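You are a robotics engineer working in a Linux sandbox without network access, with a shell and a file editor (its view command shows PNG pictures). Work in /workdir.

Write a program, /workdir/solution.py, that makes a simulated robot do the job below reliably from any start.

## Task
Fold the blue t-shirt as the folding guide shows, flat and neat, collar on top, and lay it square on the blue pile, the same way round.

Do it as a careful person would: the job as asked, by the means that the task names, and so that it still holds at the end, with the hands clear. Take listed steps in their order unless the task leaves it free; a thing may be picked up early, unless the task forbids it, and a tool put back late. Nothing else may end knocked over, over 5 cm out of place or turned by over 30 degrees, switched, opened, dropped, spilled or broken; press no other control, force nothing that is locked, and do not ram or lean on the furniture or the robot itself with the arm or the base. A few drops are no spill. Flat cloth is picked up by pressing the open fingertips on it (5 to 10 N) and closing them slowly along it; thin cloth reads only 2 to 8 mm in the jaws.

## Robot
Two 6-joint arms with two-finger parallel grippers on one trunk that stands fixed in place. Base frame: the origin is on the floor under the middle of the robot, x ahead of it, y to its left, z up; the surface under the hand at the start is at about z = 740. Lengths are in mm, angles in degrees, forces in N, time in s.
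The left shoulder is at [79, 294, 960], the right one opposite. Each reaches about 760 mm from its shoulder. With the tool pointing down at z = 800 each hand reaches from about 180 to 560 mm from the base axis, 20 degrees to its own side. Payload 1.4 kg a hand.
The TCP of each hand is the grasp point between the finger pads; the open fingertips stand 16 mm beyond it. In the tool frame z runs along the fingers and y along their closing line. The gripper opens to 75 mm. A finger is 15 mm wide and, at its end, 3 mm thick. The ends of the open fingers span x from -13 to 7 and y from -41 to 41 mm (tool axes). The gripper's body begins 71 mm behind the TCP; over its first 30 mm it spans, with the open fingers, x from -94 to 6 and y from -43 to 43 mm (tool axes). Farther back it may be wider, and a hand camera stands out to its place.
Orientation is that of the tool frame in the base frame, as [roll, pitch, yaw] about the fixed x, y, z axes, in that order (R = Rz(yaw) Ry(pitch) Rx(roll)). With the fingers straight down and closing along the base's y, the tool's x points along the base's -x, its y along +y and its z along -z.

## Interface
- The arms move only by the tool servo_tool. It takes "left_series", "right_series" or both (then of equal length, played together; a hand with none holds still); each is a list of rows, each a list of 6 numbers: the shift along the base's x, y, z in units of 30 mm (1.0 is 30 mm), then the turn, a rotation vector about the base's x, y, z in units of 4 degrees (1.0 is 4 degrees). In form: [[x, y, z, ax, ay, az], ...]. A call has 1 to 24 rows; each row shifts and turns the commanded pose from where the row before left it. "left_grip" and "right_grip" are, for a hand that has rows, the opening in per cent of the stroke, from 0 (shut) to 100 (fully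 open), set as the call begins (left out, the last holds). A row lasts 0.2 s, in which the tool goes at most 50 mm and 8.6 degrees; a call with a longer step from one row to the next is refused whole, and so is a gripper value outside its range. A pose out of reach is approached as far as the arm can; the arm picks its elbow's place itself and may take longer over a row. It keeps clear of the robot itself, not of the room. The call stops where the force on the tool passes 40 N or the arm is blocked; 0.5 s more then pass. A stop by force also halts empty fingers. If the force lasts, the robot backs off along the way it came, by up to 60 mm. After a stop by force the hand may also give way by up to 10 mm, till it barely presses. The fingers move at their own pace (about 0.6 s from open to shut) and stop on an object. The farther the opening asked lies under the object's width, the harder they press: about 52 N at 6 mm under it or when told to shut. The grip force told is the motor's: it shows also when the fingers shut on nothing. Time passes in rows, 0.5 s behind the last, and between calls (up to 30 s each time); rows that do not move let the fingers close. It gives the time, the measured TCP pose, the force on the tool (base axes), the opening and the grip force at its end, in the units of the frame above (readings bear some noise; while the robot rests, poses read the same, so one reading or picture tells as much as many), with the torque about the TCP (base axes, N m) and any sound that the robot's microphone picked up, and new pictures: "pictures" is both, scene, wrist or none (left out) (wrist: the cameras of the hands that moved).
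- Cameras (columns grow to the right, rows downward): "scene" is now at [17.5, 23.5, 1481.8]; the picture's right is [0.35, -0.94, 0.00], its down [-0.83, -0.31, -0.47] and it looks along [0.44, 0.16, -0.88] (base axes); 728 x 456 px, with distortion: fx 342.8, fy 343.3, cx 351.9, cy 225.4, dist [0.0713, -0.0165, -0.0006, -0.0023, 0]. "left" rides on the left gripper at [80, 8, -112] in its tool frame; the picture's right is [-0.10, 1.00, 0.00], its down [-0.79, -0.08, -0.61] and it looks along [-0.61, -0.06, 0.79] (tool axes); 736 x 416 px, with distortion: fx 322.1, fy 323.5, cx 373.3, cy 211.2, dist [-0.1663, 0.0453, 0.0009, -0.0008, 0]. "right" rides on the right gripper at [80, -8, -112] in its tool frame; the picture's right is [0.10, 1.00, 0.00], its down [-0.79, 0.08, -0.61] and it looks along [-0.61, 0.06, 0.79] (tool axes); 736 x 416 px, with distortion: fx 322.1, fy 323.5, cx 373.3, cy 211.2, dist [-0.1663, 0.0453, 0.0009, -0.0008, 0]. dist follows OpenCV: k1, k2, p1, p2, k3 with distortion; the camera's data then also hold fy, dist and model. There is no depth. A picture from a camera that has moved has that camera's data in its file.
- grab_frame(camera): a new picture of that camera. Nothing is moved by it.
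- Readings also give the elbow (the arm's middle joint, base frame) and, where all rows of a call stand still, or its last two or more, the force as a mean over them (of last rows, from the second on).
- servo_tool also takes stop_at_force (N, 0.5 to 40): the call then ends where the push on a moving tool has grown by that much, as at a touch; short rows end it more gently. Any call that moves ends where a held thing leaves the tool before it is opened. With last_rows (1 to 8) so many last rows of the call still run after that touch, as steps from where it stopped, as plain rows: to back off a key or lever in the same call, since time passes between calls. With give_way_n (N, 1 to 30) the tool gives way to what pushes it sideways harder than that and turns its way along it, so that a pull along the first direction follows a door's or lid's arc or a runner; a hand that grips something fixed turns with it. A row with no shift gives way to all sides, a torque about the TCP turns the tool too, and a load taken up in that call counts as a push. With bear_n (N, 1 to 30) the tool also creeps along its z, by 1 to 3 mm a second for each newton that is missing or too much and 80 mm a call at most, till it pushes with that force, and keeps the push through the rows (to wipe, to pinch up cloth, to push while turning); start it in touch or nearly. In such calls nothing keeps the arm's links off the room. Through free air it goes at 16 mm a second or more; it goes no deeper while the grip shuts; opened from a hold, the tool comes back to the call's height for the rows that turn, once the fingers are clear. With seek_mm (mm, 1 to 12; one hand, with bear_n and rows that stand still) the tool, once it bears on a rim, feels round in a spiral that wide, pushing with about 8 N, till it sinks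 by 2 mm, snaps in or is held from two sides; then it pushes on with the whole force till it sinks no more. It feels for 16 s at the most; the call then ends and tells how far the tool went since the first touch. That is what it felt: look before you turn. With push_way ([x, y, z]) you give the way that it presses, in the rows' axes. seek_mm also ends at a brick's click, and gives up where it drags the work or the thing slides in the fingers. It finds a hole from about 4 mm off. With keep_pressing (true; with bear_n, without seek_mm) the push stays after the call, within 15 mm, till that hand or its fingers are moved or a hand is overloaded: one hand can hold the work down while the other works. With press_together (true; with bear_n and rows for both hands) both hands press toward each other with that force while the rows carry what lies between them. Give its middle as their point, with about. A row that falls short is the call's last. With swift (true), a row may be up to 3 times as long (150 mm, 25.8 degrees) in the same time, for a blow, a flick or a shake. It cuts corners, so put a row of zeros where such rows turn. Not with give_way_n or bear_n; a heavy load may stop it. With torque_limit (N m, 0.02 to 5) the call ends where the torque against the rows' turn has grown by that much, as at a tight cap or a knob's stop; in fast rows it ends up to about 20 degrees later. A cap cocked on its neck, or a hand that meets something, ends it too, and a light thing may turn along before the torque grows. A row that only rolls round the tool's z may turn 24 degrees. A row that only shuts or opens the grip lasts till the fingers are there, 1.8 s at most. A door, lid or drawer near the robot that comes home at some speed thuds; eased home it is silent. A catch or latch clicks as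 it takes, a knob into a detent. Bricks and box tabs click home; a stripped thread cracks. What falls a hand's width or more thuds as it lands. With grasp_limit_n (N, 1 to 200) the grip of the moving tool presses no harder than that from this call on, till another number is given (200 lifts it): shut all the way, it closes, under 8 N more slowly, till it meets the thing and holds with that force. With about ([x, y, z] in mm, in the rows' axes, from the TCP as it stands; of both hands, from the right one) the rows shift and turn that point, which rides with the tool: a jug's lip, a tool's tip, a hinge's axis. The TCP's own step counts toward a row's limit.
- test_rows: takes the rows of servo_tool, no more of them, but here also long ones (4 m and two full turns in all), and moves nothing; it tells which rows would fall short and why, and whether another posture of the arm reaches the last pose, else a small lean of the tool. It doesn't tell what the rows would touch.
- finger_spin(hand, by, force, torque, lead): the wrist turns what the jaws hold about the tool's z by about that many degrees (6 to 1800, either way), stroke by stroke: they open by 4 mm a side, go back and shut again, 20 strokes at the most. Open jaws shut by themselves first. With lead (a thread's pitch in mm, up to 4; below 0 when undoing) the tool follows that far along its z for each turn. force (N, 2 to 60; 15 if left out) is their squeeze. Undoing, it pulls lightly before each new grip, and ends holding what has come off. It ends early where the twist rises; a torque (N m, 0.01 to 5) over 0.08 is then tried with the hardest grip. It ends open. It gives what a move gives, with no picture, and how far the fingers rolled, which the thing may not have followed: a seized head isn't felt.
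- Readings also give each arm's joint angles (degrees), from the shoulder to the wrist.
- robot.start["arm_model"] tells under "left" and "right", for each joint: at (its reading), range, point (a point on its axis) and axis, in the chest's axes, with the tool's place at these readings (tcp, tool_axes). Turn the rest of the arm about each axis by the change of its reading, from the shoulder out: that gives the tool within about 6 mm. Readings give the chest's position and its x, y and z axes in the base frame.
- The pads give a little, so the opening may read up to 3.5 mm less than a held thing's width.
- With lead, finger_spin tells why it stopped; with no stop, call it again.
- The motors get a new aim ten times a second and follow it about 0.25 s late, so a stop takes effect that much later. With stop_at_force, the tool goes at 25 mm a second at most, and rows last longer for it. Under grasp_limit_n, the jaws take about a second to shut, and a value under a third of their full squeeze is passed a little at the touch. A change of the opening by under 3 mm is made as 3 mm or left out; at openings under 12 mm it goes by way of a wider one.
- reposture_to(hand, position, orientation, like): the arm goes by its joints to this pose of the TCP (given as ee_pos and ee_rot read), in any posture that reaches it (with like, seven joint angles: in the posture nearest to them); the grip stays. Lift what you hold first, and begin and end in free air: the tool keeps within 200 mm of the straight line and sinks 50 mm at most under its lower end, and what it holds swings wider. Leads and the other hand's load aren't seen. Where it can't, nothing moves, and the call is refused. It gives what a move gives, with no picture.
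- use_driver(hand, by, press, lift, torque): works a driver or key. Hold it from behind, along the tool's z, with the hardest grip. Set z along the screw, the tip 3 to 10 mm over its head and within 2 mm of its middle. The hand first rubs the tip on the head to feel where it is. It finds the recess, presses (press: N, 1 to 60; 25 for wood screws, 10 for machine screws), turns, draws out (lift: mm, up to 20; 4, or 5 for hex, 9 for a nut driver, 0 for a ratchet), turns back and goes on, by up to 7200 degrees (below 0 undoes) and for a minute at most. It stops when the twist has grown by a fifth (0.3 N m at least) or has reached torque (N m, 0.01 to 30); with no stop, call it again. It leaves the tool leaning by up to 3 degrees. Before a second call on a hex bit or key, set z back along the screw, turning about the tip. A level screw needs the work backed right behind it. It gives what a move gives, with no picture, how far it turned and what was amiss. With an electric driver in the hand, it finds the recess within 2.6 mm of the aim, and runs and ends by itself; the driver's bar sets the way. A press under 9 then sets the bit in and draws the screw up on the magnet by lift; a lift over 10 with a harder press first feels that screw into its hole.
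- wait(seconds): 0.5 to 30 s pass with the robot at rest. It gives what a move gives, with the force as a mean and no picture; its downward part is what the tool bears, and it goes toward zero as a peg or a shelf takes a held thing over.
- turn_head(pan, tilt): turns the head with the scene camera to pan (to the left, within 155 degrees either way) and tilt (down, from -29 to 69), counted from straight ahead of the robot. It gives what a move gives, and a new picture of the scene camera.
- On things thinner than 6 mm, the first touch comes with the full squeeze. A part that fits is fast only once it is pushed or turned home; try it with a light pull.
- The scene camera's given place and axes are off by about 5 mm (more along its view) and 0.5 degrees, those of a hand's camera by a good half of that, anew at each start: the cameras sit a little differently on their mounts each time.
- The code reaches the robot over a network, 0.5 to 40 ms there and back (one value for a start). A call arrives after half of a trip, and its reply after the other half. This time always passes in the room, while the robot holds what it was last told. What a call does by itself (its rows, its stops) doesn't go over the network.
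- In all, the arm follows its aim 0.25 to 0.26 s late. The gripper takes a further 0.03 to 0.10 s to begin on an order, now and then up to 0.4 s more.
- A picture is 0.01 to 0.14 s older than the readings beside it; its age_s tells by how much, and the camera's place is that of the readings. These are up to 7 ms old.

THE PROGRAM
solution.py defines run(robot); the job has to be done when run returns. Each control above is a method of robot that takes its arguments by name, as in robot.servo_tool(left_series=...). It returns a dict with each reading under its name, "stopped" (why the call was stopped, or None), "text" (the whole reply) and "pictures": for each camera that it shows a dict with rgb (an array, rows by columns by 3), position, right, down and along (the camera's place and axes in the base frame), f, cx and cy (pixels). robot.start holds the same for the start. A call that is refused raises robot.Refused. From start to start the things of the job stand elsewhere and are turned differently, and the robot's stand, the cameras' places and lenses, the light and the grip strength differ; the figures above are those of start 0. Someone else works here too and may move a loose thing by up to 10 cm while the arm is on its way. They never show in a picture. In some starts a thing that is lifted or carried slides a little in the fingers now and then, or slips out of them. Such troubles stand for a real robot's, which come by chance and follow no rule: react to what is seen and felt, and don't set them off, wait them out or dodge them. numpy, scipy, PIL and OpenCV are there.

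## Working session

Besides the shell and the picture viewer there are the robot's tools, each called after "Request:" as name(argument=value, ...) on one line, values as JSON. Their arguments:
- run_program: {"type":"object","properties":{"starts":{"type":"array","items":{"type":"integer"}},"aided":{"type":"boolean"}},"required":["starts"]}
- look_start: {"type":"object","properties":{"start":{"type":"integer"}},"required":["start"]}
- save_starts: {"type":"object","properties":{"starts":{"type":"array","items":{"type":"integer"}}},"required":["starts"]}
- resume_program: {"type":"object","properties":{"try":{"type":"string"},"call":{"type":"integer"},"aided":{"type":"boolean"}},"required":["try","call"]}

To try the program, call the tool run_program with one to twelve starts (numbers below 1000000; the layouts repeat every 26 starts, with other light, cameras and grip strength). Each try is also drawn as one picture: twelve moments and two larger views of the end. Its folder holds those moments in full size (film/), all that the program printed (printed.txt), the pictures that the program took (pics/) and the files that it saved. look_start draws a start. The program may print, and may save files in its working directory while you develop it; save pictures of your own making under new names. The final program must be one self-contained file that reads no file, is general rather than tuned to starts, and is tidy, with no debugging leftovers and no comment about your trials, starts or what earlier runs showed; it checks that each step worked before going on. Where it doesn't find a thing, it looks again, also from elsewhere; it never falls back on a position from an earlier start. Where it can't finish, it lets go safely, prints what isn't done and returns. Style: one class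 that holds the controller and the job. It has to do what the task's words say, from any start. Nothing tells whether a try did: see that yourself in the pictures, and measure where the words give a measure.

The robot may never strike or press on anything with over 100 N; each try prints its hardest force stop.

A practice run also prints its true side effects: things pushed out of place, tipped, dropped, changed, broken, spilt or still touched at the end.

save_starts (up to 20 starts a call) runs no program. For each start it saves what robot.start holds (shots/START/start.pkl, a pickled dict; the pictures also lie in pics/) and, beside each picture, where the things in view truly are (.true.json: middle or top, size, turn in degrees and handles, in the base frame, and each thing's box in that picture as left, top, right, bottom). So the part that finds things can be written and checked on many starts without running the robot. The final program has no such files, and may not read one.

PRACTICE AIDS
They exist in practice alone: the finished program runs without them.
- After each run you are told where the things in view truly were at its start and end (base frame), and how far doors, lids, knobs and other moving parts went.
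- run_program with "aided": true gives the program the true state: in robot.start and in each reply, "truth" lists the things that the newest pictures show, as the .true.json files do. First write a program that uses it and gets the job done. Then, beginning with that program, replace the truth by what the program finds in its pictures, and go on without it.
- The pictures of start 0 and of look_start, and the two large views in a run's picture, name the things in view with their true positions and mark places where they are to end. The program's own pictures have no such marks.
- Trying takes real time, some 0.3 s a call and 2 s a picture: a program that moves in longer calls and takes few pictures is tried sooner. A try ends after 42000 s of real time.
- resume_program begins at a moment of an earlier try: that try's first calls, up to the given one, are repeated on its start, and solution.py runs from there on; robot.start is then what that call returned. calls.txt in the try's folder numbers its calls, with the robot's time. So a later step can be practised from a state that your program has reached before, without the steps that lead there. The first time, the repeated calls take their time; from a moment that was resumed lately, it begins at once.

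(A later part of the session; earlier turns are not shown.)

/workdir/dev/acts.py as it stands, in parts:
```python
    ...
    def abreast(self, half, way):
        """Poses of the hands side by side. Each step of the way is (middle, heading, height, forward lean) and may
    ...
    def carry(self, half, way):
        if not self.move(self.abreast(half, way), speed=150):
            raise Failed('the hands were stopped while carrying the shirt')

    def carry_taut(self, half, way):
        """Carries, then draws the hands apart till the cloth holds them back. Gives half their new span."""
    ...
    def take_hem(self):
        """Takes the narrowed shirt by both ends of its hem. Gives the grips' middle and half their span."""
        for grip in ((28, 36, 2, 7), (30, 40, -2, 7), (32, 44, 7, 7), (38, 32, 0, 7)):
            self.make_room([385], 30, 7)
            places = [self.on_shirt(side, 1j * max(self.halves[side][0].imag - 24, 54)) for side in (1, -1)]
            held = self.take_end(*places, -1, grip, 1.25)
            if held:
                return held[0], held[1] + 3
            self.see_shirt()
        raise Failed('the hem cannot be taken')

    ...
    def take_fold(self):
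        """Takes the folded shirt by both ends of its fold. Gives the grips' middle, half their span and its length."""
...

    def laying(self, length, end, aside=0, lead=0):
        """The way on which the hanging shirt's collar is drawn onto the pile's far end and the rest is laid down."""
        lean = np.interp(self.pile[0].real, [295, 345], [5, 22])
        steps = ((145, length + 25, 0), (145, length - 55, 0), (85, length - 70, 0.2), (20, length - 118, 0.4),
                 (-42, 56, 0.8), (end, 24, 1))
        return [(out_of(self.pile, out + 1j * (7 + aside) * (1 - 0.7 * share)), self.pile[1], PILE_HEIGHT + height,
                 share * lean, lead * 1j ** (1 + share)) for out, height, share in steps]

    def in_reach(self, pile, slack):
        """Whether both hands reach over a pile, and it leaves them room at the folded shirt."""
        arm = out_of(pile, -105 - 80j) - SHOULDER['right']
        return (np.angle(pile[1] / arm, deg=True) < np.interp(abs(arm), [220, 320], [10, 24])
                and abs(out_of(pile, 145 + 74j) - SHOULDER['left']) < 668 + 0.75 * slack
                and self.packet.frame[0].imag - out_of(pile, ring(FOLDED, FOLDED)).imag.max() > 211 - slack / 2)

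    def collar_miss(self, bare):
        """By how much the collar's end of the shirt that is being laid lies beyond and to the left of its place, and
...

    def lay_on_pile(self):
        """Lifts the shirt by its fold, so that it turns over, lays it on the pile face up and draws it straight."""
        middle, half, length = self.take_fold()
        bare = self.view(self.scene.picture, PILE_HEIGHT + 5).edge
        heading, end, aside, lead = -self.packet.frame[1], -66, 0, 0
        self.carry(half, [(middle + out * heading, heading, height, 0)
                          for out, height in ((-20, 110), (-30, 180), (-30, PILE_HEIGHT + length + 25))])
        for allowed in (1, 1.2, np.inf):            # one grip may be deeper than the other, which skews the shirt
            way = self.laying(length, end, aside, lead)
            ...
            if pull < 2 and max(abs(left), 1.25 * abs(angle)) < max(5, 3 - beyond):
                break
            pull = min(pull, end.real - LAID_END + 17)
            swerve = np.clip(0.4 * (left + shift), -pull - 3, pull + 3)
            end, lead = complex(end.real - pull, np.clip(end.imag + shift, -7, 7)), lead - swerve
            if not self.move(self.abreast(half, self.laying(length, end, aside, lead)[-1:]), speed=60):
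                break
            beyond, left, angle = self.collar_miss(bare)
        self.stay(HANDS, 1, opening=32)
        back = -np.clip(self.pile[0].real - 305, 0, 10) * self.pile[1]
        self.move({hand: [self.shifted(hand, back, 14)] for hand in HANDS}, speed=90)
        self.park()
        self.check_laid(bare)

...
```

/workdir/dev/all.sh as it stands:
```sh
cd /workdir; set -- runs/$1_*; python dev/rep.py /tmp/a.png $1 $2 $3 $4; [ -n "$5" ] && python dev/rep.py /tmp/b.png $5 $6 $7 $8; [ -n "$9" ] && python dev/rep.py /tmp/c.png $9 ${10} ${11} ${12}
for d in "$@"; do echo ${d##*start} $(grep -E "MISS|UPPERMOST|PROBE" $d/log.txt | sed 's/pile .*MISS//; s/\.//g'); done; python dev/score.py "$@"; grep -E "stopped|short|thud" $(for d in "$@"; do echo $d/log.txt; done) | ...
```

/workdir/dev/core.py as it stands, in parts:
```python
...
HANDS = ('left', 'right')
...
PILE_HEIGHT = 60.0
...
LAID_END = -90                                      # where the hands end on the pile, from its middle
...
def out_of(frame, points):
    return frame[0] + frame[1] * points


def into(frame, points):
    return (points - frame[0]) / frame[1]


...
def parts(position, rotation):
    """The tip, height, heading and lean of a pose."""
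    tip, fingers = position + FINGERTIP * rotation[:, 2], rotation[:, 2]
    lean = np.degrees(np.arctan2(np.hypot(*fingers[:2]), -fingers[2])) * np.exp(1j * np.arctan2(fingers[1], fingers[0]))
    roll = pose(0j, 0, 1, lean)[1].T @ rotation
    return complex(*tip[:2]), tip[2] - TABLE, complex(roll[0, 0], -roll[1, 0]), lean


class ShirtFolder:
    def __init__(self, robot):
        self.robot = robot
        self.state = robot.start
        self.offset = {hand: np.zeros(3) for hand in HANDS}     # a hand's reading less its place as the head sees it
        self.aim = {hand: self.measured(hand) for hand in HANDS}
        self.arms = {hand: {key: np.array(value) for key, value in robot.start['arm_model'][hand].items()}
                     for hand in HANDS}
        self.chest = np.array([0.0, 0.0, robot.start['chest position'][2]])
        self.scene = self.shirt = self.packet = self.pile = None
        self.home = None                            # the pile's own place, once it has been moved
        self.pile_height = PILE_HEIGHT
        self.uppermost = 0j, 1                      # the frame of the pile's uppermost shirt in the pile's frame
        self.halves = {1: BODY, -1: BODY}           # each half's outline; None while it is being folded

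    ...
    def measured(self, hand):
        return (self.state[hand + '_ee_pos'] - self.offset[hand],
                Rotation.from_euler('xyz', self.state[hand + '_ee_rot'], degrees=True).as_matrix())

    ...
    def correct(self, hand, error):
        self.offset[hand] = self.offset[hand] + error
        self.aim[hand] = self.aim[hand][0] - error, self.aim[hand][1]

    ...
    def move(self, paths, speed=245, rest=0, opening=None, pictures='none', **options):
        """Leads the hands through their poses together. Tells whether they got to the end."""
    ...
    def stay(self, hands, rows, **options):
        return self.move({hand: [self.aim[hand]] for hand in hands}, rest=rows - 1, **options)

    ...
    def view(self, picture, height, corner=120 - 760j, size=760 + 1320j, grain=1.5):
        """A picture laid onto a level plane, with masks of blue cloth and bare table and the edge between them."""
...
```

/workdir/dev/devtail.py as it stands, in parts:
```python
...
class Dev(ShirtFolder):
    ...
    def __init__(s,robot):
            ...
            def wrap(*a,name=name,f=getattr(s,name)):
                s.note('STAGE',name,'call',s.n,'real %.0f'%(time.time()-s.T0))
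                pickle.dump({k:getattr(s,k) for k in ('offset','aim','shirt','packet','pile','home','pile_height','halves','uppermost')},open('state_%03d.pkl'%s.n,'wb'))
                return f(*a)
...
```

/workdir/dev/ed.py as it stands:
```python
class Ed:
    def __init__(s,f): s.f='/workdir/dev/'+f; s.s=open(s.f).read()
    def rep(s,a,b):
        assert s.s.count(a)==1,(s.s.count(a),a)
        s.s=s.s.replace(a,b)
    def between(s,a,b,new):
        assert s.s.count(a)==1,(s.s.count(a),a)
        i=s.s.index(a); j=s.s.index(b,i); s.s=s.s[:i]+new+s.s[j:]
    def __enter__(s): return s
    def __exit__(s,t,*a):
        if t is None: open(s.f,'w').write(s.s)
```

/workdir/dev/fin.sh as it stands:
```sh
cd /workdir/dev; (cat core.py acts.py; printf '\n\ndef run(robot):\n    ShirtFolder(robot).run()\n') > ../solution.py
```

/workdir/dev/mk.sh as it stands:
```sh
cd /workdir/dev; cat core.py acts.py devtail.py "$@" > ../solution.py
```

```bash
cd /workdir/dev; sed -n '/STAGE lay_on_pile/,$p' ../runs/115_start961/log.txt | grep -v "PEEK\|locate" | sed "s/look {.*PILE/PILE/" | cut -c1-190 | tail -36; grep -c "meet the robot" ../runs/115_*/log.txt; for d in ../runs/115_*; do echo $d; sed -n '/STAGE lay_on_pile/,$p' $d/log.txt | grep "   !" | cut -c1-200; done
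```

```text
152 PILE [([313.0, -193.0], -87.0), ([319.0, -197.0], -86.0), ([322.0, -199.0], -88.0)]
153 carry_taut.carry l t 195.1 [ 398.4 -105.6  983.4] off [-2.2 -8.4  1.1] F [-4.3, 2.2, -2.4] cop - w 4.8  
153 carry_taut.carry r t 195.1 [ 412.3 -264.8  976.2] off [-0.1  2.4 -6.1] F [3.7, -0.1, 0.4] cop - w 4.8  
154 PILE [([313.0, -193.0], -87.0), ([319.0, -197.0], -86.0), ([322.0, -199.0], -88.0)]
155 carry_taut.carry l t 196.2 [ 333.7 -111.7  934.1] off [-1.4 -9.  -0.2] F [1.4, -4.1, 1.0] cop - w 4.8  
155 carry_taut.carry r t 196.2 [ 347.6 -270.4  928. ] off [ 0.8  2.2 -6.3] F [2.5, 1.4, 0.2] cop - w 4.8  
156 PILE [([313.0, -193.0], -87.0), ([319.0, -197.0], -86.0), ([322.0, -199.0], -88.0)]
157 carry_taut.carry l t 197.6 [ 268.8 -121.1  871.1] off [ -3.1 -12.1   1.6] F [1.1, -4.3, -0.1] cop - w 4.8  
157 carry_taut.carry r t 197.6 [ 283.1 -277.3  865.6] off [-0.5  1.6 -3.9] F [1.7, 0.4, 0.7] cop - w 4.9  
158 PILE [([313.0, -193.0], -87.0), ([319.0, -197.0], -86.0), ([322.0, -199.0], -88.0)]
159 carry_taut.carry l t 198.6 [ 246.4 -125.1  844.4] off [ -0.8 -13.4   7. ] F [0.5, -1.3, 3.1] cop - w 4.9  
159 carry_taut.carry r t 198.6 [ 260.5 -279.6  833. ] off [ 1.6  2.  -4.4] F [1.8, 1.8, 0.2] cop - w 4.9  
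160 PILE [([313.0, -193.0], -87.0), ([319.0, -197.0], -86.0), ([322.0, -199.0], -88.0)]
161 PILE [([313.0, -193.0], -87.0), ([319.0, -197.0], -86.0), ([322.0, -199.0], -88.0)]
pile 322,-193 4deg MISS [ 10. -14.  -9.]
162 lay_on_pile l t 200.2 [ 229.1 -130.9  844.5] off [  2.6 -12.5   7.1] F [1.1, -1.1, 2.9] cop - w 4.9  
162 lay_on_pile r t 200.2 [ 254.9 -284.3  833.1] off [ 1.3  2.9 -4.3] F [0.9, 1.6, 0.5] cop - w 4.9  
163 PILE [([313.0, -193.0], -87.0), ([319.0, -197.0], -86.0), ([322.0, -199.0], -88.0)]
pile 322,-193 4deg MISS [ 11. -13.  -6.]
164 lay_on_pile l t 201.7 [ 214.2 -135.   843.9] off [  5.2 -13.6   6.5] F [2.1, -2.5, 2.4] cop - w 4.9  
164 lay_on_pile r t 201.7 [ 249.7 -286.6  832.8] off [ 1.4  2.7 -4.6] F [2.2, 1.3, -0.1] cop - w 4.9  
165 PILE [([313.0, -193.0], -87.0), ([319.0, -197.0], -86.0), ([322.0, -199.0], -88.0)]
pile 322,-193 4deg MISS [ 12. -10.  -4.]
166 lay_on_pile l t 202.9 [ 209.3 -135.8  844.1] off [ 18.4 -13.2   6.7] F [2.2, -1.8, 2.4] cop - w 4.9  
166 lay_on_pile r t 202.9 [ 244.8 -287.5  832.4] off [ 6.   2.5 -5. ] F [2.8, 0.8, 0.2] cop - w 4.9  
   ! left hand out of reach, approached as far as the arm can: row 1 (row 1: the arm would meet the robot's body; short by 3.0 mm and 0.0 degrees)
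167 lay_on_pile.stay l t 203.8 [ 207.7 -131.8  841.1] off [-1.6  4.  -3. ] F [2.8, 0.5, 1.9] cop - w 31.5  
167 lay_on_pile.stay r t 203.8 [ 244.3 -288.6  832. ] off [-0.5 -1.1 -0.4] F [0.1, 0.4, 0.7] cop - w 31.9  
168 lay_on_pile l t 204.6 [ 198.  -127.9  852.2] off [-1.3  8.6 -5.9] F [1.7, -0.6, -0.2] cop - w 31.7  
168 lay_on_pile r t 204.6 [ 233.7 -290.1  845.2] off [-1.1 -1.9 -1.2] F [-0.1, 1.1, -0.6] cop - w 31.9  
169 park l t 208.9 [250.1 478.4 940.4] off [-9.9  8.4 -9.6] F [0.6, -0.1, -0.5] cop - w 31.9  
169 park r t 208.9 [ 198.6 -601.8  947.9] off [-1.4 -1.8 -2.1] F [-1.2, 2.4, -1.1] cop - w 31.9  
170 PILE []
pile 322,-193 4deg MISS [11. -9. -4.]
171 PILE []
pile 352,-218 0deg True
../runs/115_start900/log.txt:0
../runs/115_start914/log.txt:0
../runs/115_start923/log.txt:0
../runs/115_start960/log.txt:0
../runs/115_start961/log.txt:1
../runs/115_start963/log.txt:0
../runs/115_start966/log.txt:0
../runs/115_start971/log.txt:0
../runs/115_start974/log.txt:0
../runs/115_start978/log.txt:1
../runs/115_start900
../runs/115_start914
../runs/115_start923
../runs/115_start960
../runs/115_start961
   ! left hand out of reach, approached as far as the arm can: row 1 (row 1: the arm would meet the robot's body; short by 3.0 mm and 0.0 degrees)
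../runs/115_start963
../runs/115_start966
../runs/115_start971
../runs/115_start974
../runs/115_start978
```

```bash
cd /workdir/dev; D=""; for s in 900 914 923 960 961 963 966 971 974 978; do D="$D $(ls -d ../runs/*_start$s | grep -v '115_\|113_')"; done; python3 ly.py $D; for d in ../runs/115_*; do echo $d $(grep "^locate" $d/log.txt | tail -2 | sed 's/locate//'); done
```

```text
083/914 404   8 sl-12 neck  4,  0 |  13, -1,-14 RE  12,  7, -4 | end   3,  5, -6 w 247 R -104 up -33
100/914 403   8 sl  0 neck  6,  0 |  16,-13,-14 RE  13,  3,  3 | end   6, -2, -3 w 206 R -95 up -20
110/923 431   6 sl  2 neck-18, -1 |  11,-13,-14 RE   7, 12,  3 | end  -1, -2, -3 w 207 R -87 up 9
108/966 401   2 sl  6 neck-24, -8 |  19,-13,-14 RE  12, -1,-12 | end   2, -1,  2 w 187 R -104 up 14
111/963 437  11 sl  6 neck -1, -4 |   7,-11,-11 | end  -4, -7,  1 w 188 R -96 up -10
111/961 324   3 sl  4 neck 13,  0 |  13,-13, -9 | end   9, -7, -1 w 195 R -103 up -30
101/923 444   7 sl  9 neck -7, -2 |  11,-10, -3 | end   1, -2,  0 w 205 R -93 up 5
114/971 326  -3 sl  5 neck-18, -5 |   7, 13,  3 | end  -3,  4, -4 w 205 R -91 up 3
080/900 302  -3 sl -6 neck -3,  0 |  11,  6,  5 | end  -8,  2,  6 w 195 R -93 up 1
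111/960 337  -8 sl  1 neck -4,  2 |   7, 11,  6 | end  -2,  4, -1 w 214 R -96 up -3
110/900 306  -2 sl -1 neck -3, -1 |  -4,  3,  7 | end  -6,  3,  6 w 191 R -90 up 3
079/900 304  -3 sl  0 neck -4, -1 |  -3,  4,  9 | end  -8,  2,  5 w 197 R -87 up 4
100/900 304  -3 sl  0 neck -1, -2 |  -1, 10, 12 | end  -8,  7,  8 w 194 R -90 up 7
114/978 305  -1 sl  4 neck  1,  0 |  -3,  5, 12 RE  -7, -5,  6 | end  -6, -5,  6 w 208 R -87 up -9
114/974 400   9 sl  5 neck 12,  3 |  11, 11, 14 RE   4, -3, 12 | end  -6, -6,  7 w 216 R -102 up -9
../runs/115_start900 left (5+14j) 0.96 offset [-12. -20. 1.1] right (-0-4j) 0.99 offset [-2. 4. 8.6]
../runs/115_start914 left (-8-5j) 0.98 offset [-3. -2. 3.] right (-0+1j) 0.98 offset [ -4. -12. 1.3]
../runs/115_start923 left (-3-7j) 0.95 offset [11. 9. 0.8] right (-0+1j) 0.99 offset [-1. 6. 2.1]
../runs/115_start960 left (10+5j) 0.96 offset [-10. -13. 1.8] right (-0-7j) 0.99 offset [ 9. 13. 3.6]
../runs/115_start961 left (-0-5j) 0.96 offset [ -9. -10. 1.4] right (-0-1j) 0.98 offset [-22. 10. 3.]
../runs/115_start963 left (-1-2j) 0.98 offset [-7. -6. 2.1] right (-1+1j) 0.99 offset [-10. -9. 0.3]
../runs/115_start966 left (-4-7j) 0.97 offset [13. -3. 1.8] right (1+2j) 0.99 offset [ 0. -6. 0.2]
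../runs/115_start971 left (-1-2j) 0.96 offset [-6. -1. 2.9] right (2-7j) 0.96 offset [-10. 16. 6.5]
../runs/115_start974 left (7+13j) 0.96 offset [-27. -3. 0.3] right (-1-0j) 0.98 offset [-17. 7. 3.]
../runs/115_start978 left (11+12j) 0.95 offset [-32. -23. 1.4] right (-1-5j) 0.99 offset [-19. 0. 9.]
```

```bash
cd /workdir/dev; for s in 900 978 974 914 966 961; do echo $s; grep "^locate left\|STAGE [fl]" ../runs/115_start$s/log.txt | sed 's/locate left//; s/call.*//; s/offset//; s/STAGE/\n/' | tr -s ' ' | tr '\n' '|' | sed 's/||/\n/g'; echo; done
```

```text
900
| fold_corner | (2+5j) 0.95 [0. 0. 0.]| (-1-0j) 0.96 [2. 5. 2.2]
 fold_sleeve | (-3-10j) 0.95 [1. 5. 2.2]| (3+2j) 0.95 [-2. -5. -4.]
 fold_corner 
 fold_corner 
 fold_sleeve 
 fold_corner 
 fold_hem | (1+16j) 0.92 [ 1. -3. -4.]| (-2-7j) 0.93 [ 2. 13. -10.2]
 lay_on_pile | (-12-26j) 0.93 [ 0. 6. -10.1]| (5+14j) 0.96 [-12. -20. 1.1]|
978
| fold_corner | (-15-4j) 0.94 [0. 0. 0.]| (-1-0j) 0.96 [-15. -4. 0.6]
 fold_sleeve | (-1-14j) 0.94 [-16. -4. 0.6]| (2+2j) 0.95 [-17. -18. -4.4]
 fold_corner 
 fold_corner 
 fold_sleeve 
 fold_corner 
 fold_hem | (5+26j) 0.88 [-15. -16. -4.4]| (-3-2j) 0.96 [-10. 10. -4.4]| (-3-8j) 0.96 [-13. 8. -10.4]
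 lay_on_pile | (-16-23j) 0.93 [-16. 0. -10.7]| (11+12j) 0.95 [-32. -23. 1.4]|
974
| fold_corner | (-10+19j) 0.89 [0. 0. 0.]| (-1-0j) 0.92 [-10. 19. 2.2]
 fold_sleeve | (-8-15j) 0.93 [-11. 19. 2.2]| (2+4j) 0.95 [-19. 4. -6.3]
 fold_corner 
 fold_corner 
 fold_sleeve 
 fold_corner 
 fold_hem | (14+12j) 0.93 [-17. 8. -6.3]| (2-5j) 0.95 [ -3. 20. -10.6]
 lay_on_pile | (-26-18j) 0.93 [ -1. 15. -10.6]| (7+13j) 0.96 [-27. -3. 0.3]|
914
| fold_corner | (-2-12j) 0.93 [0. 0. 0.]| (-0-0j) 0.92 [ -2. -12. -0.9]
 fold_sleeve | (11-2j) 0.91 [ -2. -12. -0.9]| (4+5j) 0.9 [ 9. -14. 1.]
 fold_corner 
 fold_corner 
 fold_sleeve 
 fold_corner 
 fold_hem | (-22-15j) 0.87 [13. -9. 1.]| (1+9j) 0.93 [ -9. -24. 11.1]
 lay_on_pile | (5+13j) 0.95 [ -8. -15. 10.2]| (-8-5j) 0.98 [-3. -2. 3.]|
966
| fold_corner | (-1-6j) 0.95 [0. 0. 0.]| (1-0j) 0.95 [-1. -6. -0.8]
 fold_sleeve | (9-1j) 0.9 [ 0. -6. -0.8]| (4+5j) 0.87 [ 9. -7. 0.9]
 fold_corner 
 fold_corner 
 fold_sleeve 
 fold_corner 
 fold_hem | (-13-29j) 0.89 [13. -2. 1.1]| (2+14j) 0.91 [ 0. -31. 11.6]
 lay_on_pile | (11+14j) 0.96 [ 2. -17. 11.8]| (-4-7j) 0.97 [13. -3. 1.8]|
961
| fold_corner | (-18-15j) 0.87 [0. 0. 0.]| (-1-0j) 0.9 [-18. -15. 0.2]| (1-1j) 0.86 [-19. -15. 0.2]| (-0-0j) 0.86 [-18. -16. -2.3]
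 fold_sleeve | (4+7j) 0.93 [-18. -16. -2.3]| (-0-0j) 0.93 [-14. -9. -0.2]
 fold_corner 
 fold_corner 
 fold_sleeve 
 fold_corner 
 fold_hem | (-4-30j) 0.87 [-14. -9. -0.2]| (1+13j) 0.9 [-18. -39. 9.2]
 lay_on_pile | (8+16j) 0.95 [-17. -26. 7.5]| (-0-5j) 0.96 [ -9. -10. 1.4]|
```

```bash
cd /workdir/dev; head -c 600 ../runs/114_start969/calls.txt; echo; cat > oz.py <<'EOF'
"""final offsets of each pinch, and the first miss of the laying"""
import glob,re,numpy as np,pickle
def read(d):
    st=None; P={}; miss=None; pos={}
    for l in open(d+'/log.txt'):
        w=l.split()
        if not w: continue
        if w[0]=='STAGE': st=w[1]
        elif w[0]=='locate':
            o=np.array(re.findall(r'\[([^\]]*)\]',l)[0].split(),float); s=complex(w[2]); P[st,w[1][0]]=[o+[s.real,s.imag,0],None]
        elif len(w)>2 and w[1]=='pinch.press' and (st,w[2]) in P: P[st,w[2]][1]=np.array(re.findall(r'\[([^\]]*)\]',l)[0].split(),float)
        elif 'MISS' in l and miss is None:
            m=re.findall(r'\[([^\]]*)\]',l)
            if m and len(m[0].split())==3: miss=np.array(m[0].split(),float); pile=w[1]
    return (P,miss,pile) if miss is not None and ('fold_hem','l') in P and ('fold_corner','l') in P else None
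if __name__=='__main__':
    R={d[-12:]:read(d) for d in sorted(glob.glob('/workdir/runs/*')) if glob.glob(d+'/log.txt')}; R={k:v for k,v in R.items() if v}
    rows=[]
    for k,(P,m,pile) in R.items():
        z=lambda s,h:P[s,h][0][2]
        rows.append((z('fold_hem','l')-z('lay_on_pile','l'),k,pile,[round(z(s,h)) for h in 'lr' for s in('fold_corner','fold_sleeve','fold_hem','lay_on_pile')],m))
    for r in sorted(rows,key=lambda r:r[0]): print('%5.1f'%r[0],*r[1:])
EOF
python3 oz.py
```

```text
1 4.0 s servo_tool
2 5.2 s turn_head
3 5.2 s grab_frame
4 10.2 s servo_tool
5 10.9 s servo_tool
6 11.7 s servo_tool
7 12.4 s servo_tool
8 13.2 s servo_tool
9 13.9 s servo_tool
10 15.1 s servo_tool
11 19.9 s servo_tool
12 19.9 s grab_frame
13 22.8 s servo_tool
14 23.6 s servo_tool
15 24.4 s servo_tool
16 25.1 s servo_tool
17 25.9 s servo_tool
18 26.6 s servo_tool
19 27.4 s servo_tool
20 28.7 s servo_tool
21 31.3 s servo_tool
22 32.2 s servo_tool
23 33.0 s servo_tool
24 33.7 s servo_tool
25 34.9 s servo_tool
26 38.2 s servo_tool
27 38.3 s grab_frame
28 41.0 s servo_tool
29 41.8 s servo_tool
30 4Traceback (most recent call last):
  File "/workdir/dev/oz.py", line 17, in <module>
    R={d[-12:]:read(d) for d in sorted(glob.glob('/workdir/runs/*')) if glob.glob(d+'/log.txt')}; R={k:v for k,v in R.items() if v}
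               ~~~~^^^
  File "/workdir/dev/oz.py", line 10, in read
    o=np.array(re.findall(r'\[([^\]]*)\]',l)[0].split(),float); s=complex(w[2]); P[st,w[1][0]]=[o+[s.real,s.imag,0],None]
               ~~~~~~~~~~~~~~~~~~~~~~~~~~~~~^^^
IndexError: list index out of range
```

```bash
cd /workdir/dev; sed -i "s/elif w\[0\]=='locate':/elif w[0]=='locate' and 'offset' in l:/" oz.py; python3 oz.py
```

```text
-11.8 115_start978 307,-177 [1, -4, -10, 1, -2, 1, 8, 9] [ 6. -4.  3.]
-11.3 110_start900 306,-181 [2, -4, -10, 1, 0, 1, 9, 9] [-3.  4.  8.]
-11.3 115_start900 302,-181 [2, -4, -10, 1, 0, 1, 9, 9] [ 7. 13.  7.]
-11.2 080_start900 302,-183 [2, -4, -10, 1, -2, 0, 9, 9] [11.  6.  5.]
-11.0 100_start900 304,-181 [2, -4, -10, 1, -2, 0, 8, 9] [-1. 10. 12.]
-10.9 115_start974 404,-202 [2, -6, -11, 0, -1, 0, -2, 3] [ 12. -12.   3.]
-10.7 075_start796 308,-186 [1, -4, -10, 0, -2, 1, 8, 10] [4. 6. 7.]
-10.6 069_start766 391,-187 [3, -6, -10, 1, -1, 0, -1, 3] [17. 16. 10.]
-10.2 110_start952 309,-188 [0, -4, -10, 0, -2, 1, 10, 8] [ -6. -15.   4.]
 -9.9 071_start796 310,-189 [1, -4, -11, -1, -2, 1, 7, 7] [11. 25.  9.]
 -9.8 072_start830 334,-203 [0, -4, -9, 1, -2, -4, 0, 4] [15. 31.  9.]
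 -9.4 076_start796 306,-188 [1, -4, -10, -1, -2, 1, 7, 9] [12.  7.  7.]
 -9.3 076_start870 393,-197 [2, -6, -11, -1, -1, 0, -2, 3] [5. 3. 8.]
 -8.6 075_start870 396,-198 [2, -7, -10, -1, -1, 0, -2, 3] [-5.  2.  9.]
 -8.1 115_start960 335,-199 [1, -4, -6, 2, -2, -4, -1, 4] [ 8. 11.  5.]
 -7.9 069_start778 346,-193 [1, -4, -6, 2, -2, -4, 3, 4] [ 18. -11.  -6.]
 -7.9 074_start794 361,-195 [2, -4, -8, 0, 1, 1, 6, 8] [14.  7.  9.]
 -7.6 076_start794 362,-192 [2, -4, -7, 0, 1, 1, 7, 7] [11. 10.  8.]
 -7.2 074_start866 400,-183 [-1, -5, -8, -1, 2, 0, 0, 4] [-0.  4.  7.]
 -7.2 080_start892 413,-173 [-2, -5, -8, 0, 2, -1, 1, 5] [12. 18.  3.]
 -7.1 100_start918 395,-189 [-2, -5, -7, 0, 2, 0, 1, 5] [ 9. -6. -1.]
 -7.0 071_start794 361,-195 [2, -4, -7, 0, 1, 2, 7, 5] [23. 41.  7.]
 -7.0 075_start794 362,-194 [2, -4, -6, 0, 1, 1, 6, 5] [14. 14. 12.]
 -7.0 100_start898 373,-192 [2, -4, -7, 0, 0, 1, 7, 6] [ 9. 12.  6.]
 -6.9 075_start866 410,-180 [-1, -5, -8, -1, 2, -1, 0, 5] [2. 2. 7.]
 -6.5 076_start866 393,-183 [-2, -5, -8, -1, 2, 0, 0, 4] [ 4. -5.  1.]
 -6.4 080_start902 441,-195 [-2, -4, -6, 0, -1, -1, -2, 2] [11. 17.  2.]
 -6.3 070_start788 398,-187 [-2, -4, -6, 0, 2, 0, 2, 4] [15.  8.  2.]
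 -6.3 110_start944 404,-175 [-2, -5, -7, -1, 2, -1, 2, 4] [ 7. -1.  2.]
 -5.9 080_start898 370,-193 [2, -5, -7, -1, 1, 0, 7, 6] [ 5. 13.  5.]
 -5.7 071_start798 445,-179 [-2, -4, -6, -1, -1, -1, -2, 3] [13. 27.  9.]
 -3.6 072_start841 328,-184 [1, 0, 5, 8, -1, -2, 3, 6] [19. 15.  5.]
 -3.5 080_start906 473,-189 [0, -2, -2, 2, -2, 0, 2, 4] [7. 8. 5.]
 -3.1 070_start791 372,-188 [-1, -4, -3, 0, 0, 0, 7, 8] [20. 34. 13.]
 -3.0 075_start791 372,-188 [0, -4, -2, 1, 0, 0, 9, 8] [4. 6. 2.]
 -3.0 110_start932 436,-189 [0, -2, -2, 1, -2, 1, 3, 3] [ 8. -5.  0.]
 -2.9 076_start828 498,-180 [0, -2, -1, 2, -2, 0, 3, 3] [7. 8. 0.]
 -2.6 069_start774 300,-198 [2, -2, -1, 2, -1, 5, 4, 5] [19.  0. -8.]
 -2.5 072_start835 313,-205 [0, -1, 0, 2, 2, 3, 6, 6] [18. -4.  0.]
 -2.2 069_start761 370,-188 [1, -4, -1, 1, 0, -2, 1, 3] [ 15. -14.  -8.]
 -2.2 070_start783 317,-205 [1, -2, 0, 2, 2, 2, 4, 5] [17. 10.  1.]
 -2.1 074_start791 372,-189 [-1, -4, -2, 0, 0, 0, 7, 8] [ 8. 13.  6.]
 -2.1 075_start828 494,-173 [0, -2, 0, 2, -2, 0, 2, 3] [19. 10.  0.]
 -1.9 074_start861 320,-202 [0, -2, 0, 1, 2, 3, 5, 5] [9. 1. 3.]
 -1.8 071_start802 456,-181 [0, -2, 0, 2, -2, 0, 2, 3] [16.  0. -3.]
 -1.8 100_start906 468,-184 [0, -2, 0, 2, -2, 0, 3, 3] [8. 0. 4.]
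 -1.8 074_start828 436,-196 [0, -2, 0, 1, -2, 0, 2, 4] [-3. 12.  9.]
 -1.7 072_start828 495,-170 [0, -2, 0, 1, -2, 0, 2, 3] [20. 34.  9.]
 -1.4 075_start865 370,-195 [1, -3, -1, 1, 0, -2, 1, 4] [ 5. -0.  1.]
 -1.3 070_start787 379,-187 [1, -3, -1, 0, 0, -2, 1, 4] [22.  6.  5.]
 -1.1 069_start777 320,-194 [0, -1, 0, 2, 2, -4, -4, 2] [25. 14.  8.]
 -0.8 080_start907 377,-217 [0, -1, 1, 2, 2, -4, -5, 1] [  6. -12.  -3.]
  0.6 072_start829 336,-200 [0, -2, 2, 1, 2, -5, -5, 1] [19.  4.  3.]
  0.6 110_start953 330,-197 [-2, 0, 4, 3, 0, -1, 2, 3] [ 12. -14.  -5.]
  0.9 069_start775 368,-216 [-1, -3, 2, 1, 1, -1, -4, 2] [18. 10.  2.]
  1.0 080_start905 372,-193 [-1, -2, 2, 1, 0, -1, -4, 4] [ 7. -7. -1.]
  1.0 069_start764 326,-196 [-1, -3, 2, 1, -1, -3, -2, 2] [8. 6. 1.]
  1.0 076_start790 316,-199 [-1, -3, 2, 1, -1, -3, -2, 2] [9. 2. 2.]
  1.3 110_start946 323,-197 [-1, -3, 2, 1, -1, -2, -2, 2] [5. 7. 5.]
  1.3 072_start842 318,-205 [-1, -3, 2, 1, -2, -2, -3, 2] [ 18. -18.  -4.]
  1.4 071_start808 453,-184 [1, -1, 4, 2, 0, -2, -2, 2] [20. 12.  3.]
  1.4 072_start799 331,-199 [3, 2, 6, 4, 2, -4, -7, 0] [ 17. -14.  -2.]
  1.5 070_start790 316,-198 [-1, -3, 3, 1, -1, -2, -2, 1] [10.  0.  3.]
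  1.6 075_start789 325,-181 [1, 1, 4, 2, -2, 2, 4, 5] [4. 5. 0.]
  1.6 115_start971 328,-190 [0, 1, 4, 3, -2, 2, 4, 6] [8. 7. 3.]
  1.7 070_start780 426,-184 [-2, 2, 3, 2, 0, -3, 3, 3] [22. 29.  2.]
  1.7 100_start919 324,-193 [0, 0, 4, 3, -2, 0, 6, 7] [ 7.  9. -1.]
  1.9 075_start790 318,-196 [-1, -3, 2, 0, -1, -2, -3, 2] [ 6. -5. -9.]
  1.9 080_start886 432,-207 [2, -1, 3, 2, 0, -2, -3, 2] [ 7. -3.  3.]
  1.9 100_start920 322,-197 [-1, -3, 3, 1, -1, -2, -2, 2] [7. 4. 3.]
  2.0 070_start789 323,-181 [1, 0, 4, 2, -2, 0, 5, 6] [16. 18.  5.]
  2.1 070_start781 434,-196 [-1, -1, 4, 2, -1, -4, -4, 2] [ 20. -11.  -3.]
  2.1 076_start859 436,-235 [-1, -2, 4, 2, -1, -4, -5, 1] [ 3. -1.  0.]
  2.1 074_start781 433,-196 [-1, -2, 5, 3, -1, -4, -4, 0] [ 8. -6.  0.]
  2.2 072_start816 317,-195 [-1, -3, 3, 1, -1, -3, -2, 2] [16. 14.  4.]
  2.3 074_start859 436,-235 [-1, -2, 4, 2, 0, -4, -4, 0] [ 2. -7. -1.]
  2.3 069_start763 324,-190 [0, 1, 4, 2, -3, -1, 3, 6] [21. 46.  1.]
  2.4 070_start782 468,-173 [2, 0, 4, 2, 1, -3, -3, 2] [20. -8. -2.]
  2.4 071_start797 325,-191 [-2, 0, 5, 3, 0, 0, 3, 4] [17. -2. -3.]
  2.5 115_start963 437,-181 [-1, -1, 5, 2, -1, -4, -4, 0] [ 5.  4. -2.]
  2.5 080_start903 314,-198 [3, 1, 6, 3, 2, -4, -7, -1] [ 11. -15.  -4.]
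  2.5 110_start938 434,-202 [2, -1, 4, 1, 0, -2, -3, 1] [7. 1. 3.]
  2.7 074_start780 424,-185 [-1, 2, 3, 1, 0, -3, 3, 2] [6. 4. 0.]
  2.7 100_start903 318,-203 [2, 2, 6, 4, 2, -4, -7, -1] [  7. -18.   1.]
  2.8 072_start834 399,-183 [2, 0, 4, 2, 0, -3, -4, 2] [18. 12.  2.]
  2.8 100_start780 424,-185 [-2, 2, 4, 1, 0, 0, 2, 3] [ 7. -6. -2.]
  3.2 076_start834 451,-192 [2, -1, 5, 2, 0, -3, -4, 1] [3. 7. 3.]
  3.2 076_start838 458,-193 [-2, -4, 3, 0, -1, -1, 0, 2] [9. 4. 0.]
  3.3 072_start838 440,-186 [-3, -4, 3, 0, -1, -1, 0, 2] [20.  0. -5.]
  3.4 080_start890 455,-205 [-3, -4, 3, 0, 0, -1, -2, 3] [5. 2. 2.]
  3.5 072_start832 421,-190 [-2, 2, 4, 0, 0, 1, 3, 3] [ 20. -14.  -5.]
  3.5 074_start858 425,-193 [-2, 2, 3, 0, -1, -1, 3, 3] [4. 5. 3.]
  3.6 100_start884 417,-188 [-2, 2, 4, 0, 0, 2, 3, 3] [ 5. -8. -4.]
  3.7 071_start812 466,-205 [-2, -4, 2, -1, -1, -1, 0, 4] [ 7. -8. -3.]
  3.8 110_start942 460,-185 [-3, -4, 3, 0, -1, -1, 0, 3] [ 9. 16. 10.]
  3.8 110_start941 436,-198 [2, -1, 6, 2, 0, 2, 0, 4] [ 4. -7. -4.]
  4.4 074_start805 319,-189 [0, 1, 6, 2, 0, -3, -2, 2] [ 7. -5. -1.]
  4.6 070_start785 394,-202 [2, -1, 6, 1, 1, 0, -1, 3] [22. -2.  1.]
  4.6 080_start884 417,-187 [-2, 1, 5, 0, 0, -1, 2, 3] [ 5. -4. -9.]
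  5.4 110_start949 421,-193 [-2, -2, 6, 1, 0, -2, -5, 3] [8. 7. 0.]
  6.0 076_start871 430,-207 [-2, -1, 8, 2, 0, -2, -6, 4] [10. -1. -1.]
  6.6 071_start805 320,-190 [1, 0, 8, 2, 0, -3, -2, 3] [18. -9. -3.]
  6.7 071_start795 320,-198 [-1, -3, 7, 1, -1, -2, -1, 4] [20. -8.  0.]
  6.8 071_start793 416,-199 [-3, -1, 8, 1, 0, -2, -4, 0] [16.  0. -1.]
  7.8 115_start961 322,-193 [-2, 0, 9, 1, 1, -2, -2, 3] [ 10. -14.  -9.]
  7.9 075_start871 409,-211 [-2, -1, 8, 0, -1, -2, -5, 3] [  9. -14. -10.]
  8.1 115_start914 402,-191 [-1, 1, 11, 3, 0, -3, -6, 1] [ 4.  3. -1.]
  8.4 072_start819 412,-207 [-2, -1, 8, 0, 0, -2, -5, 2] [ 18. -14.  -4.]
  8.5 075_start862 403,-199 [-1, 2, 11, 3, 0, -1, -6, -1] [  7. -10.  -2.]
  8.8 069_start758 405,-199 [0, 1, 10, 1, 0, -2, -6, -2] [29. -4. -5.]
  9.0 110_start923 431,-220 [-2, -1, 9, 0, 0, -2, -5, 2] [ 11. -13. -14.]
  9.3 074_start758 406,-199 [0, 2, 12, 2, 0, -3, -6, 0] [ 15. -21.  -5.]
  9.4 074_start862 403,-201 [-1, 1, 10, 1, 0, -2, -6, -1] [  4. -17.  -5.]
  9.5 070_start784 408,-198 [0, 1, 12, 2, 0, -1, -6, 0] [ 17. -14. -13.]
  9.5 075_start758 402,-200 [0, 2, 11, 1, 0, -3, -6, -1] [ 26. -21.  -5.]
  9.5 080_start888 409,-207 [0, 1, 12, 2, 0, -2, -6, 0] [ 10. -10.  -1.]
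  9.6 100_start758 405,-197 [0, 2, 12, 2, 0, -3, -6, -1] [ 16. -23.  -8.]
  9.6 100_start914 403,-190 [0, 1, 11, 2, 0, -2, -6, -1] [ 16. -13. -14.]
  9.8 115_start966 403,-195 [-1, 1, 12, 2, 0, 0, -6, 0] [  1. -12. -11.]
 10.0 076_start758 412,-200 [-1, 2, 12, 2, 0, -3, -5, 0] [ 11. -19.  -2.]
 10.4 076_start862 410,-200 [0, 1, 11, 0, 0, -4, -6, -1] [ 14. -17. -14.]
 10.5 100_start862 407,-199 [0, 1, 12, 1, 0, 0, -6, -2] [ 16. -12.  -9.]
 10.7 071_start758 401,-200 [0, 2, 12, 1, 0, -1, -6, -1] [ 26. -31.  -5.]
 11.3 115_start923 449,-207 [-2, -1, 12, 1, 0, -2, -2, 2] [ 17. -10. -10.]
```

```bash
cd /workdir/dev; cat > oz2.py <<'EOF'
from oz import *
R={d[-12:]:read(d) for d in sorted(glob.glob('/workdir/runs/*')) if glob.glob(d+'/log.txt') and int(d.split('/')[-1][:3])>=74}; R={k:v for k,v in R.items() if v}
Y=np.array([m for _,m,_ in R.values()])
O=lambda s,h:np.array([P[s,h][0] for P,_,_ in R.values()])
dl=O('fold_hem','l')-O('lay_on_pile','l'); dr=O('fold_hem','r')-O('lay_on_pile','r'); ds=O('fold_sleeve','r')-O('lay_on_pile','r')
px=np.array([float(p.split(',')[0]) for _,_,p in R.values()])
print(len(Y),'sd',Y.std(0).round(1),'mean',Y.mean(0).round(1))
print('dl',dl.mean(0).round(1),dl.std(0).round(1),np.corrcoef(dl.T)[2].round(2))
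def reg(name,*cols):
    X=np.column_stack([np.ones(len(Y)),*cols])
    for k,n in enumerate(('beyond','left','angle')):
        c=np.linalg.lstsq(X,Y[:,k],rcond=None)[0]; r=Y[:,k]-X@c; se=np.sqrt(np.diag(np.linalg.inv(X.T@X)))*r.std()
        print(name,n,c.round(2),'+-',se.round(2),'res %.1f'%r.std())
reg('dlz',dl[:,2]); reg('dl',dl); reg('dlz rz',dl[:,2],O('lay_on_pile','r')[:,2]); reg('dlz ds',dl[:,2],ds); reg('dlz px',dl[:,2],(px-380)/100)
EOF
python3 oz2.py; grep -h -A1 PROBE ../runs/*/log.txt | head -5; for f in $(grep -l PROBE ../runs/*/log.txt); do echo $f $(grep "PROBE\|MISS" $f | sed 's/.*MISS//' | tr -s ' ' | tr '\n' ' '); done | cut -c1-330
```

```text
81 sd [ 5.1 10.2  6. ] mean [ 7.5 -1.1  0.5]
dl [ 3.3 -1.6  0. ] [ 7.4 10.1  6.7] [-0.74 -0.81  1.  ]
dlz beyond [7.53 0.26] +- [0.54 0.08] res 4.9
dlz left [-1.09 -0.87] +- [0.93 0.14] res 8.3
dlz angle [ 0.5  -0.68] +- [0.43 0.06] res 3.8
dl beyond [ 7.96 -0.16 -0.05  0.06] +- [0.67 0.11 0.09 0.15] res 4.8
dl left [-1.42 -0.05 -0.31 -1.3 ] +- [1.13 0.18 0.15 0.26] res 8.1
dl angle [ 0.25  0.06 -0.02 -0.66] +- [0.53 0.09 0.07 0.12] res 3.8
dlz rz beyond [ 7.93  0.22 -0.12] +- [1.1  0.13 0.29] res 4.8
dlz rz left [-5.44 -0.43  1.34] +- [1.8  0.21 0.48] res 8.0
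dlz rz angle [ 0.05 -0.64  0.14] +- [0.87 0.1  0.23] res 3.8
dlz ds beyond [ 8.01  0.24 -0.06  0.   -0.01] +- [1.67 0.1  0.1  0.09 0.34] res 4.8
dlz ds left [-5.66 -0.66 -0.17 -0.6  -0.83] +- [2.54 0.16 0.16 0.14 0.52] res 7.4
dlz ds angle [ 0.17 -0.66 -0.07 -0.09 -0.13] +- [1.31 0.08 0.08 0.07 0.27] res 3.8
dlz px beyond [7.52 0.25 0.15] +- [0.55 0.09 1.12] res 4.9
dlz px left [-1.46 -0.99  4.24] +- [0.91 0.14 1.86] res 8.1
dlz px angle [ 0.42 -0.71  0.89] +- [0.43 0.07 0.88] res 3.8
PROBE 0 -10
130 look {'centre': [381.0, -200.0, 818.0], 'corners': [[291.0, -279.0, 833.0], [477.0, -298.0, 798.0], [504.0, -124.0, 809.0], [314.0, -104.0, 822.0]], 'top_z': 847.0, 'own_corners': [[486.0, -170.0, 809.0], [440.0, -252.0, 811.0], [414.0, -147.0, 828.0], [440.0, -253.0, 815.0]], 'neck': [496.0, -222.0, 802.0]} PILE [([381.0, -190.0], -87.0), ([386.0, -196.0], -86.0), ([390.0, -194.0], -87.0)]
--
PROBE 20 0
138 look {'centre': [311.0, -167.0, 816.0], 'corners': [[234.0, -95.0, 830.0], [240.0, -263.0, 824.0], [436.0, -240.0, 812.0], [408.0, -59.0, 790.0]], 'top_z': 845.0, 'own_corners': [[396.0, -117.0, 807.0], [387.0, -226.0, 807.0], [328.0, -143.0, 819.0], [358.0, -206.0, 812.0]], 'neck': [433.0, -154.0, 803.0]} PILE [([321.0, -190.0], -87.0), ([327.0, -190.0], -86.0), ([333.0, -188.0], -85.0)]
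../runs/069_start761/log.txt PROBE 0 -10 [ 15. -14. -8.] [17. -8. -7.] [20. 8. -3.]
../runs/069_start763/log.txt PROBE 20 0 [21. 46. 1.] [21. 40. 1.] [19. 4. 0.]
../runs/069_start766/log.txt PROBE -20 0 [17. 16. 10.] [19. 35. 5.] [13. 8. 4.]
../runs/069_start775/log.txt PROBE 20 0 [18. 10. 2.] [ 16. -12. 1.]
../runs/069_start777/log.txt PROBE 0 10 [25. 14. 8.] [ 20. -10. 3.]
../runs/069_start778/log.txt PROBE -20 0 [ 18. -11. -6.] [18. -5. -3.]
```

```bash
cd /workdir/dev; cat >> oz2.py <<'EOF'
print()
def phi(s):
    out=[]
    for P,_,_ in R.values():
        L,Rr=[complex(*P[s,h][1][:2]) for h in 'lr']; a=(Rr-L)/abs(Rr-L); b=L-(60+300j); out.append([25*(a/(b/abs(b))).real,abs(b)])
    return np.array(out)
h,f=phi('fold_hem'),phi('lay_on_pile')
lay=np.array([int(k[-3:])%26 for k in R])
for k in sorted(set(lay),key=lambda k:dl[lay==k,2].mean()):
    m=lay==k; print(k,m.sum(),'hem',h[m].mean(0).round(),'fold',f[m].mean(0).round(),'dl',dl[m].mean(0).round(),'Y',Y[m].mean(0).round(),'px %d'%px[m].mean())
reg('norm',dl[:,2]*(24-f[:,0])/np.maximum(h[:,0]-f[:,0],6))
EOF
python3 oz2.py | tail -29
```

```text
dlz px angle [ 0.42 -0.71  0.89] +- [0.43 0.07 0.88] res 3.8

16 8 hem [ 14. 268.] fold [  1. 385.] dl [ 10.  18. -11.] Y [4. 3. 7.] px 305
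12 3 hem [ 22. 313.] fold [  4. 393.] dl [ 21.  11. -10.] Y [ 4. -2.  7.] px 397
24 1 hem [ 19. 336.] fold [ -2. 412.] dl [11. 12. -8.] Y [ 8. 11.  5.] px 335
14 5 hem [  9. 212.] fold [  3. 392.] dl [ 3. -1. -7.] Y [11. 11.  8.] px 365
8 6 hem [ 12. 285.] fold [  4. 387.] dl [11.  6. -7.] Y [6. 2. 3.] px 402
18 1 hem [ 17. 281.] fold [  8. 346.] dl [ 6.  1. -6.] Y [11. 17.  2.] px 441
11 2 hem [ 17. 275.] fold [  4. 377.] dl [ 3.  0. -3.] Y [ 6. 10.  4.] px 372
22 6 hem [ 22. 359.] fold [  2. 385.] dl [ 6.  2. -3.] Y [8. 6. 3.] px 467
3 1 hem [ 16. 214.] fold [  3. 396.] dl [13.  0. -2.] Y [9. 1. 3.] px 320
7 1 hem [ 17. 259.] fold [  3. 387.] dl [ 1.  0. -1.] Y [5. 0. 1.] px 370
23 1 hem [ 18. 295.] fold [  4. 385.] dl [ 3.  0. -1.] Y [  6. -12.  -3.] px 377
17 1 hem [ 10. 210.] fold [  7. 368.] dl [ 6. -5.  1.] Y [ 12. -14.  -5.] px 330
21 1 hem [ 20. 312.] fold [  9. 362.] dl [ 3. -4.  1.] Y [ 7. -7. -1.] px 372
10 4 hem [ 20. 278.] fold [  8. 363.] dl [ 7. -2.  2.] Y [7. 2. 0.] px 319
9 3 hem [ 20. 379.] fold [  5. 369.] dl [ 0. -9.  2.] Y [6. 7. 1.] px 325
1 4 hem [ 20. 298.] fold [  6. 373.] dl [ 3. -2.  2.] Y [ 4. -2. -1.] px 435
2 3 hem [ 21. 369.] fold [  3. 381.] dl [-3. -6.  3.] Y [6. 2. 3.] px 439
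19 2 hem [ 21. 389.] fold [  5. 372.] dl [-2. -9.  3.] Y [  9. -16.  -2.] px 316
0 5 hem [  8. 273.] fold [  2. 390.] dl [-2. -2.  3.] Y [ 5. -2. -2.] px 421
6 3 hem [ 21. 358.] fold [  2. 396.] dl [  3. -11.   3.] Y [8. 7. 4.] px 457
5 1 hem [ 22. 368.] fold [  5. 376.] dl [ -5. -12.   4.] Y [ 4. -7. -4.] px 436
25 2 hem [ 20. 292.] fold [  2. 385.] dl [ -6. -12.   6.] Y [  8. -10.  -5.] px 320
13 5 hem [ 21. 336.] fold [  7. 372.] dl [  2. -20.   8.] Y [11. -6. -7.] px 428
4 12 hem [ 17. 302.] fold [  2. 391.] dl [-6. -8. 10.] Y [ 12. -14.  -6.] px 405
norm beyond [7.67 0.11] +- [0.56 0.05] res 5.0
norm left [-1.7  -0.47] +- [0.95 0.08] res 8.5
norm angle [ 0.03 -0.36] +- [0.46 0.04] res 4.1
```

```bash
cd /workdir/dev; cat > /tmp/e.py <<'EOF'
from ed import Ed
with Ed('core.py') as e:
    e.rep("""        self.aim = {hand: self.measured(hand) for hand in HANDS}
        self.arms""","""        self.hem_offset = None                      # the left hand's offset when it leans away from its shoulder
        self.aim = {hand: self.measured(hand) for hand in HANDS}
        self.arms""")
s=open('acts.py').read()
a=s.index('    def laying('); b=s.index('    def in_reach(')
s=s[:a]+'''    def over_pile(self, place, height, share, lead=0):
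        """A step of the hands' way over the pile. They lean by a share of what the robot's base leaves room for."""
        middle = out_of(self.pile, place + 7j * (1 - 0.7 * share))
        nearest = middle.real - abs(((lead + 75j) * self.pile[1]).real)
        return middle, self.pile[1], PILE_HEIGHT + height, share * np.interp(nearest, [178, 252], [-3, 22]), lead

'''+s[b:]
a=s.index('    def lay_on_pile('); b=s.index('        self.stay(HANDS, 1, opening=32)')
s=s[:a]+'''    def draw_straight(self, half, end, bare):
        """Draws the laid shirt back by its fold, step by step, and steers it till its collar lies on the pile's."""
        lead = 0
        for share in (0.8, 0.8, 0.9, 1, 1, 1, 1):
            beyond, left, angle = self.collar_miss(bare)
            hands = into(self.pile, np.mean([parts(*self.measured(hand))[0] for hand in HANDS])).real
            pull = max(0, share * (0.75 * max(beyond, 2 * beyond - 6) + 0.25 * (hands - LAID_END)))
            shift = 0.3 * (3.5 * angle - left) * (abs(angle) > 2)
            if pull < 2 and max(abs(left), 1.25 * abs(angle)) < max(5, 3 - beyond):
                return
            pull = min(pull, end.real - LAID_END + 17)
            lead = np.clip(lead + np.clip(0.4 * (left + shift), -pull - 3, pull + 3), -18, 18)
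            end = complex(end.real - pull, np.clip(end.imag + shift, -7, 7))
            if not self.move(self.abreast(half, [self.over_pile(end, 24, 1, lead)]), speed=60):
                return

    def lay_on_pile(self):
        """Lifts the shirt by its fold, so that it turns over, draws its collar onto the pile's far end and lays the
        rest down, face up."""
        middle, half, length = self.take_fold()
        bare = self.view(self.scene.picture, PILE_HEIGHT + 5).edge
        heading, end = -self.packet.frame[1], -62
        self.carry(half, [(middle + out * heading, heading, height, 0)
                          for out, height in ((-20, 110), (-30, 180), (-30, PILE_HEIGHT + length + 25))])
        # Over the pile the left arm stands much as it did at the hem, so its readings are off in the same way.
        self.correct('left', (self.hem_offset - self.offset['left']) * [0.8, 0.8, 1.25])
        way = [self.over_pile(*step) for step in ((145, length + 25, 0), (145, length - 55, 0), (85, length - 70, 0.2),
                                                  (20, length - 118, 0.4), (end + 24, 56, 0.8), (end, 24, 1))]
        half = self.carry_taut(self.carry_taut(half, way[:1]), way[1:])
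        self.draw_straight(half, end, bare)
'''+s[b:]
s=s.replace("""            if held:
                return held[0], held[1] + 3
""","""            if held:
                self.hem_offset = self.offset['left']
                return held[0], held[1] + 3
""")
open('acts.py','w').write(s)
EOF
PYTHONPATH=. python3 /tmp/e.py; sh fin.sh; awk 'length>120' ../solution.py; sh mk.sh t2.py && python3 fake.py 24 /workdir/runs/075_start758/pics/003_scene.png 2>&1 | tail -3; cat t2.py; cat > p13.py <<'EOF'
def run(robot):
    b=Dev(robot); b.put_pile_back=lambda:None; b.run()
EOF
sh mk.sh p13.py; cp acts.py acts_v21.py; cp core.py core_v21.py
```

```text
    self.correct('left', (self.hem_offset - self.offset['left']) * [0.8, 0.8, 1.25])
                          ~~~~~~~~~~~~~~~~^~~~~~~~~~~~~~~~~~~~~
TypeError: unsupported operand type(s) for -: 'NoneType' and 'float'
def run(robot):
    b=Dev(robot); b.look(); b.pile=(400-200j,1+0j); b.packet=SimpleNamespace(frame=(332+125j,-1+0j))
    b.take_fold=lambda:(420+125j,78,225); b.move(b.abreast(78,[(420+125j,1,100,0)]))
    try: b.lay_on_pile()
    except Failed as e: print(e)
```

```bash
cd /workdir/dev; sed -i 's/b=Dev(robot); b.look();/b=Dev(robot); b.hem_offset=np.array([3.,4,-5]); b.look();/' t2.py; sed -i "s/'halves','uppermost')},open('state/'halves','uppermost','hem_offset')},open('state/" devtail.py; sh mk.sh t2.py && python3 fake.py 24 /workdir/runs/075_start758/pics/003_scene.png 2>&1 | tail -3; sh mk.sh p13.py
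```

```text
the shirt did not come to lie square on the pile
time 27.599999999999994
```

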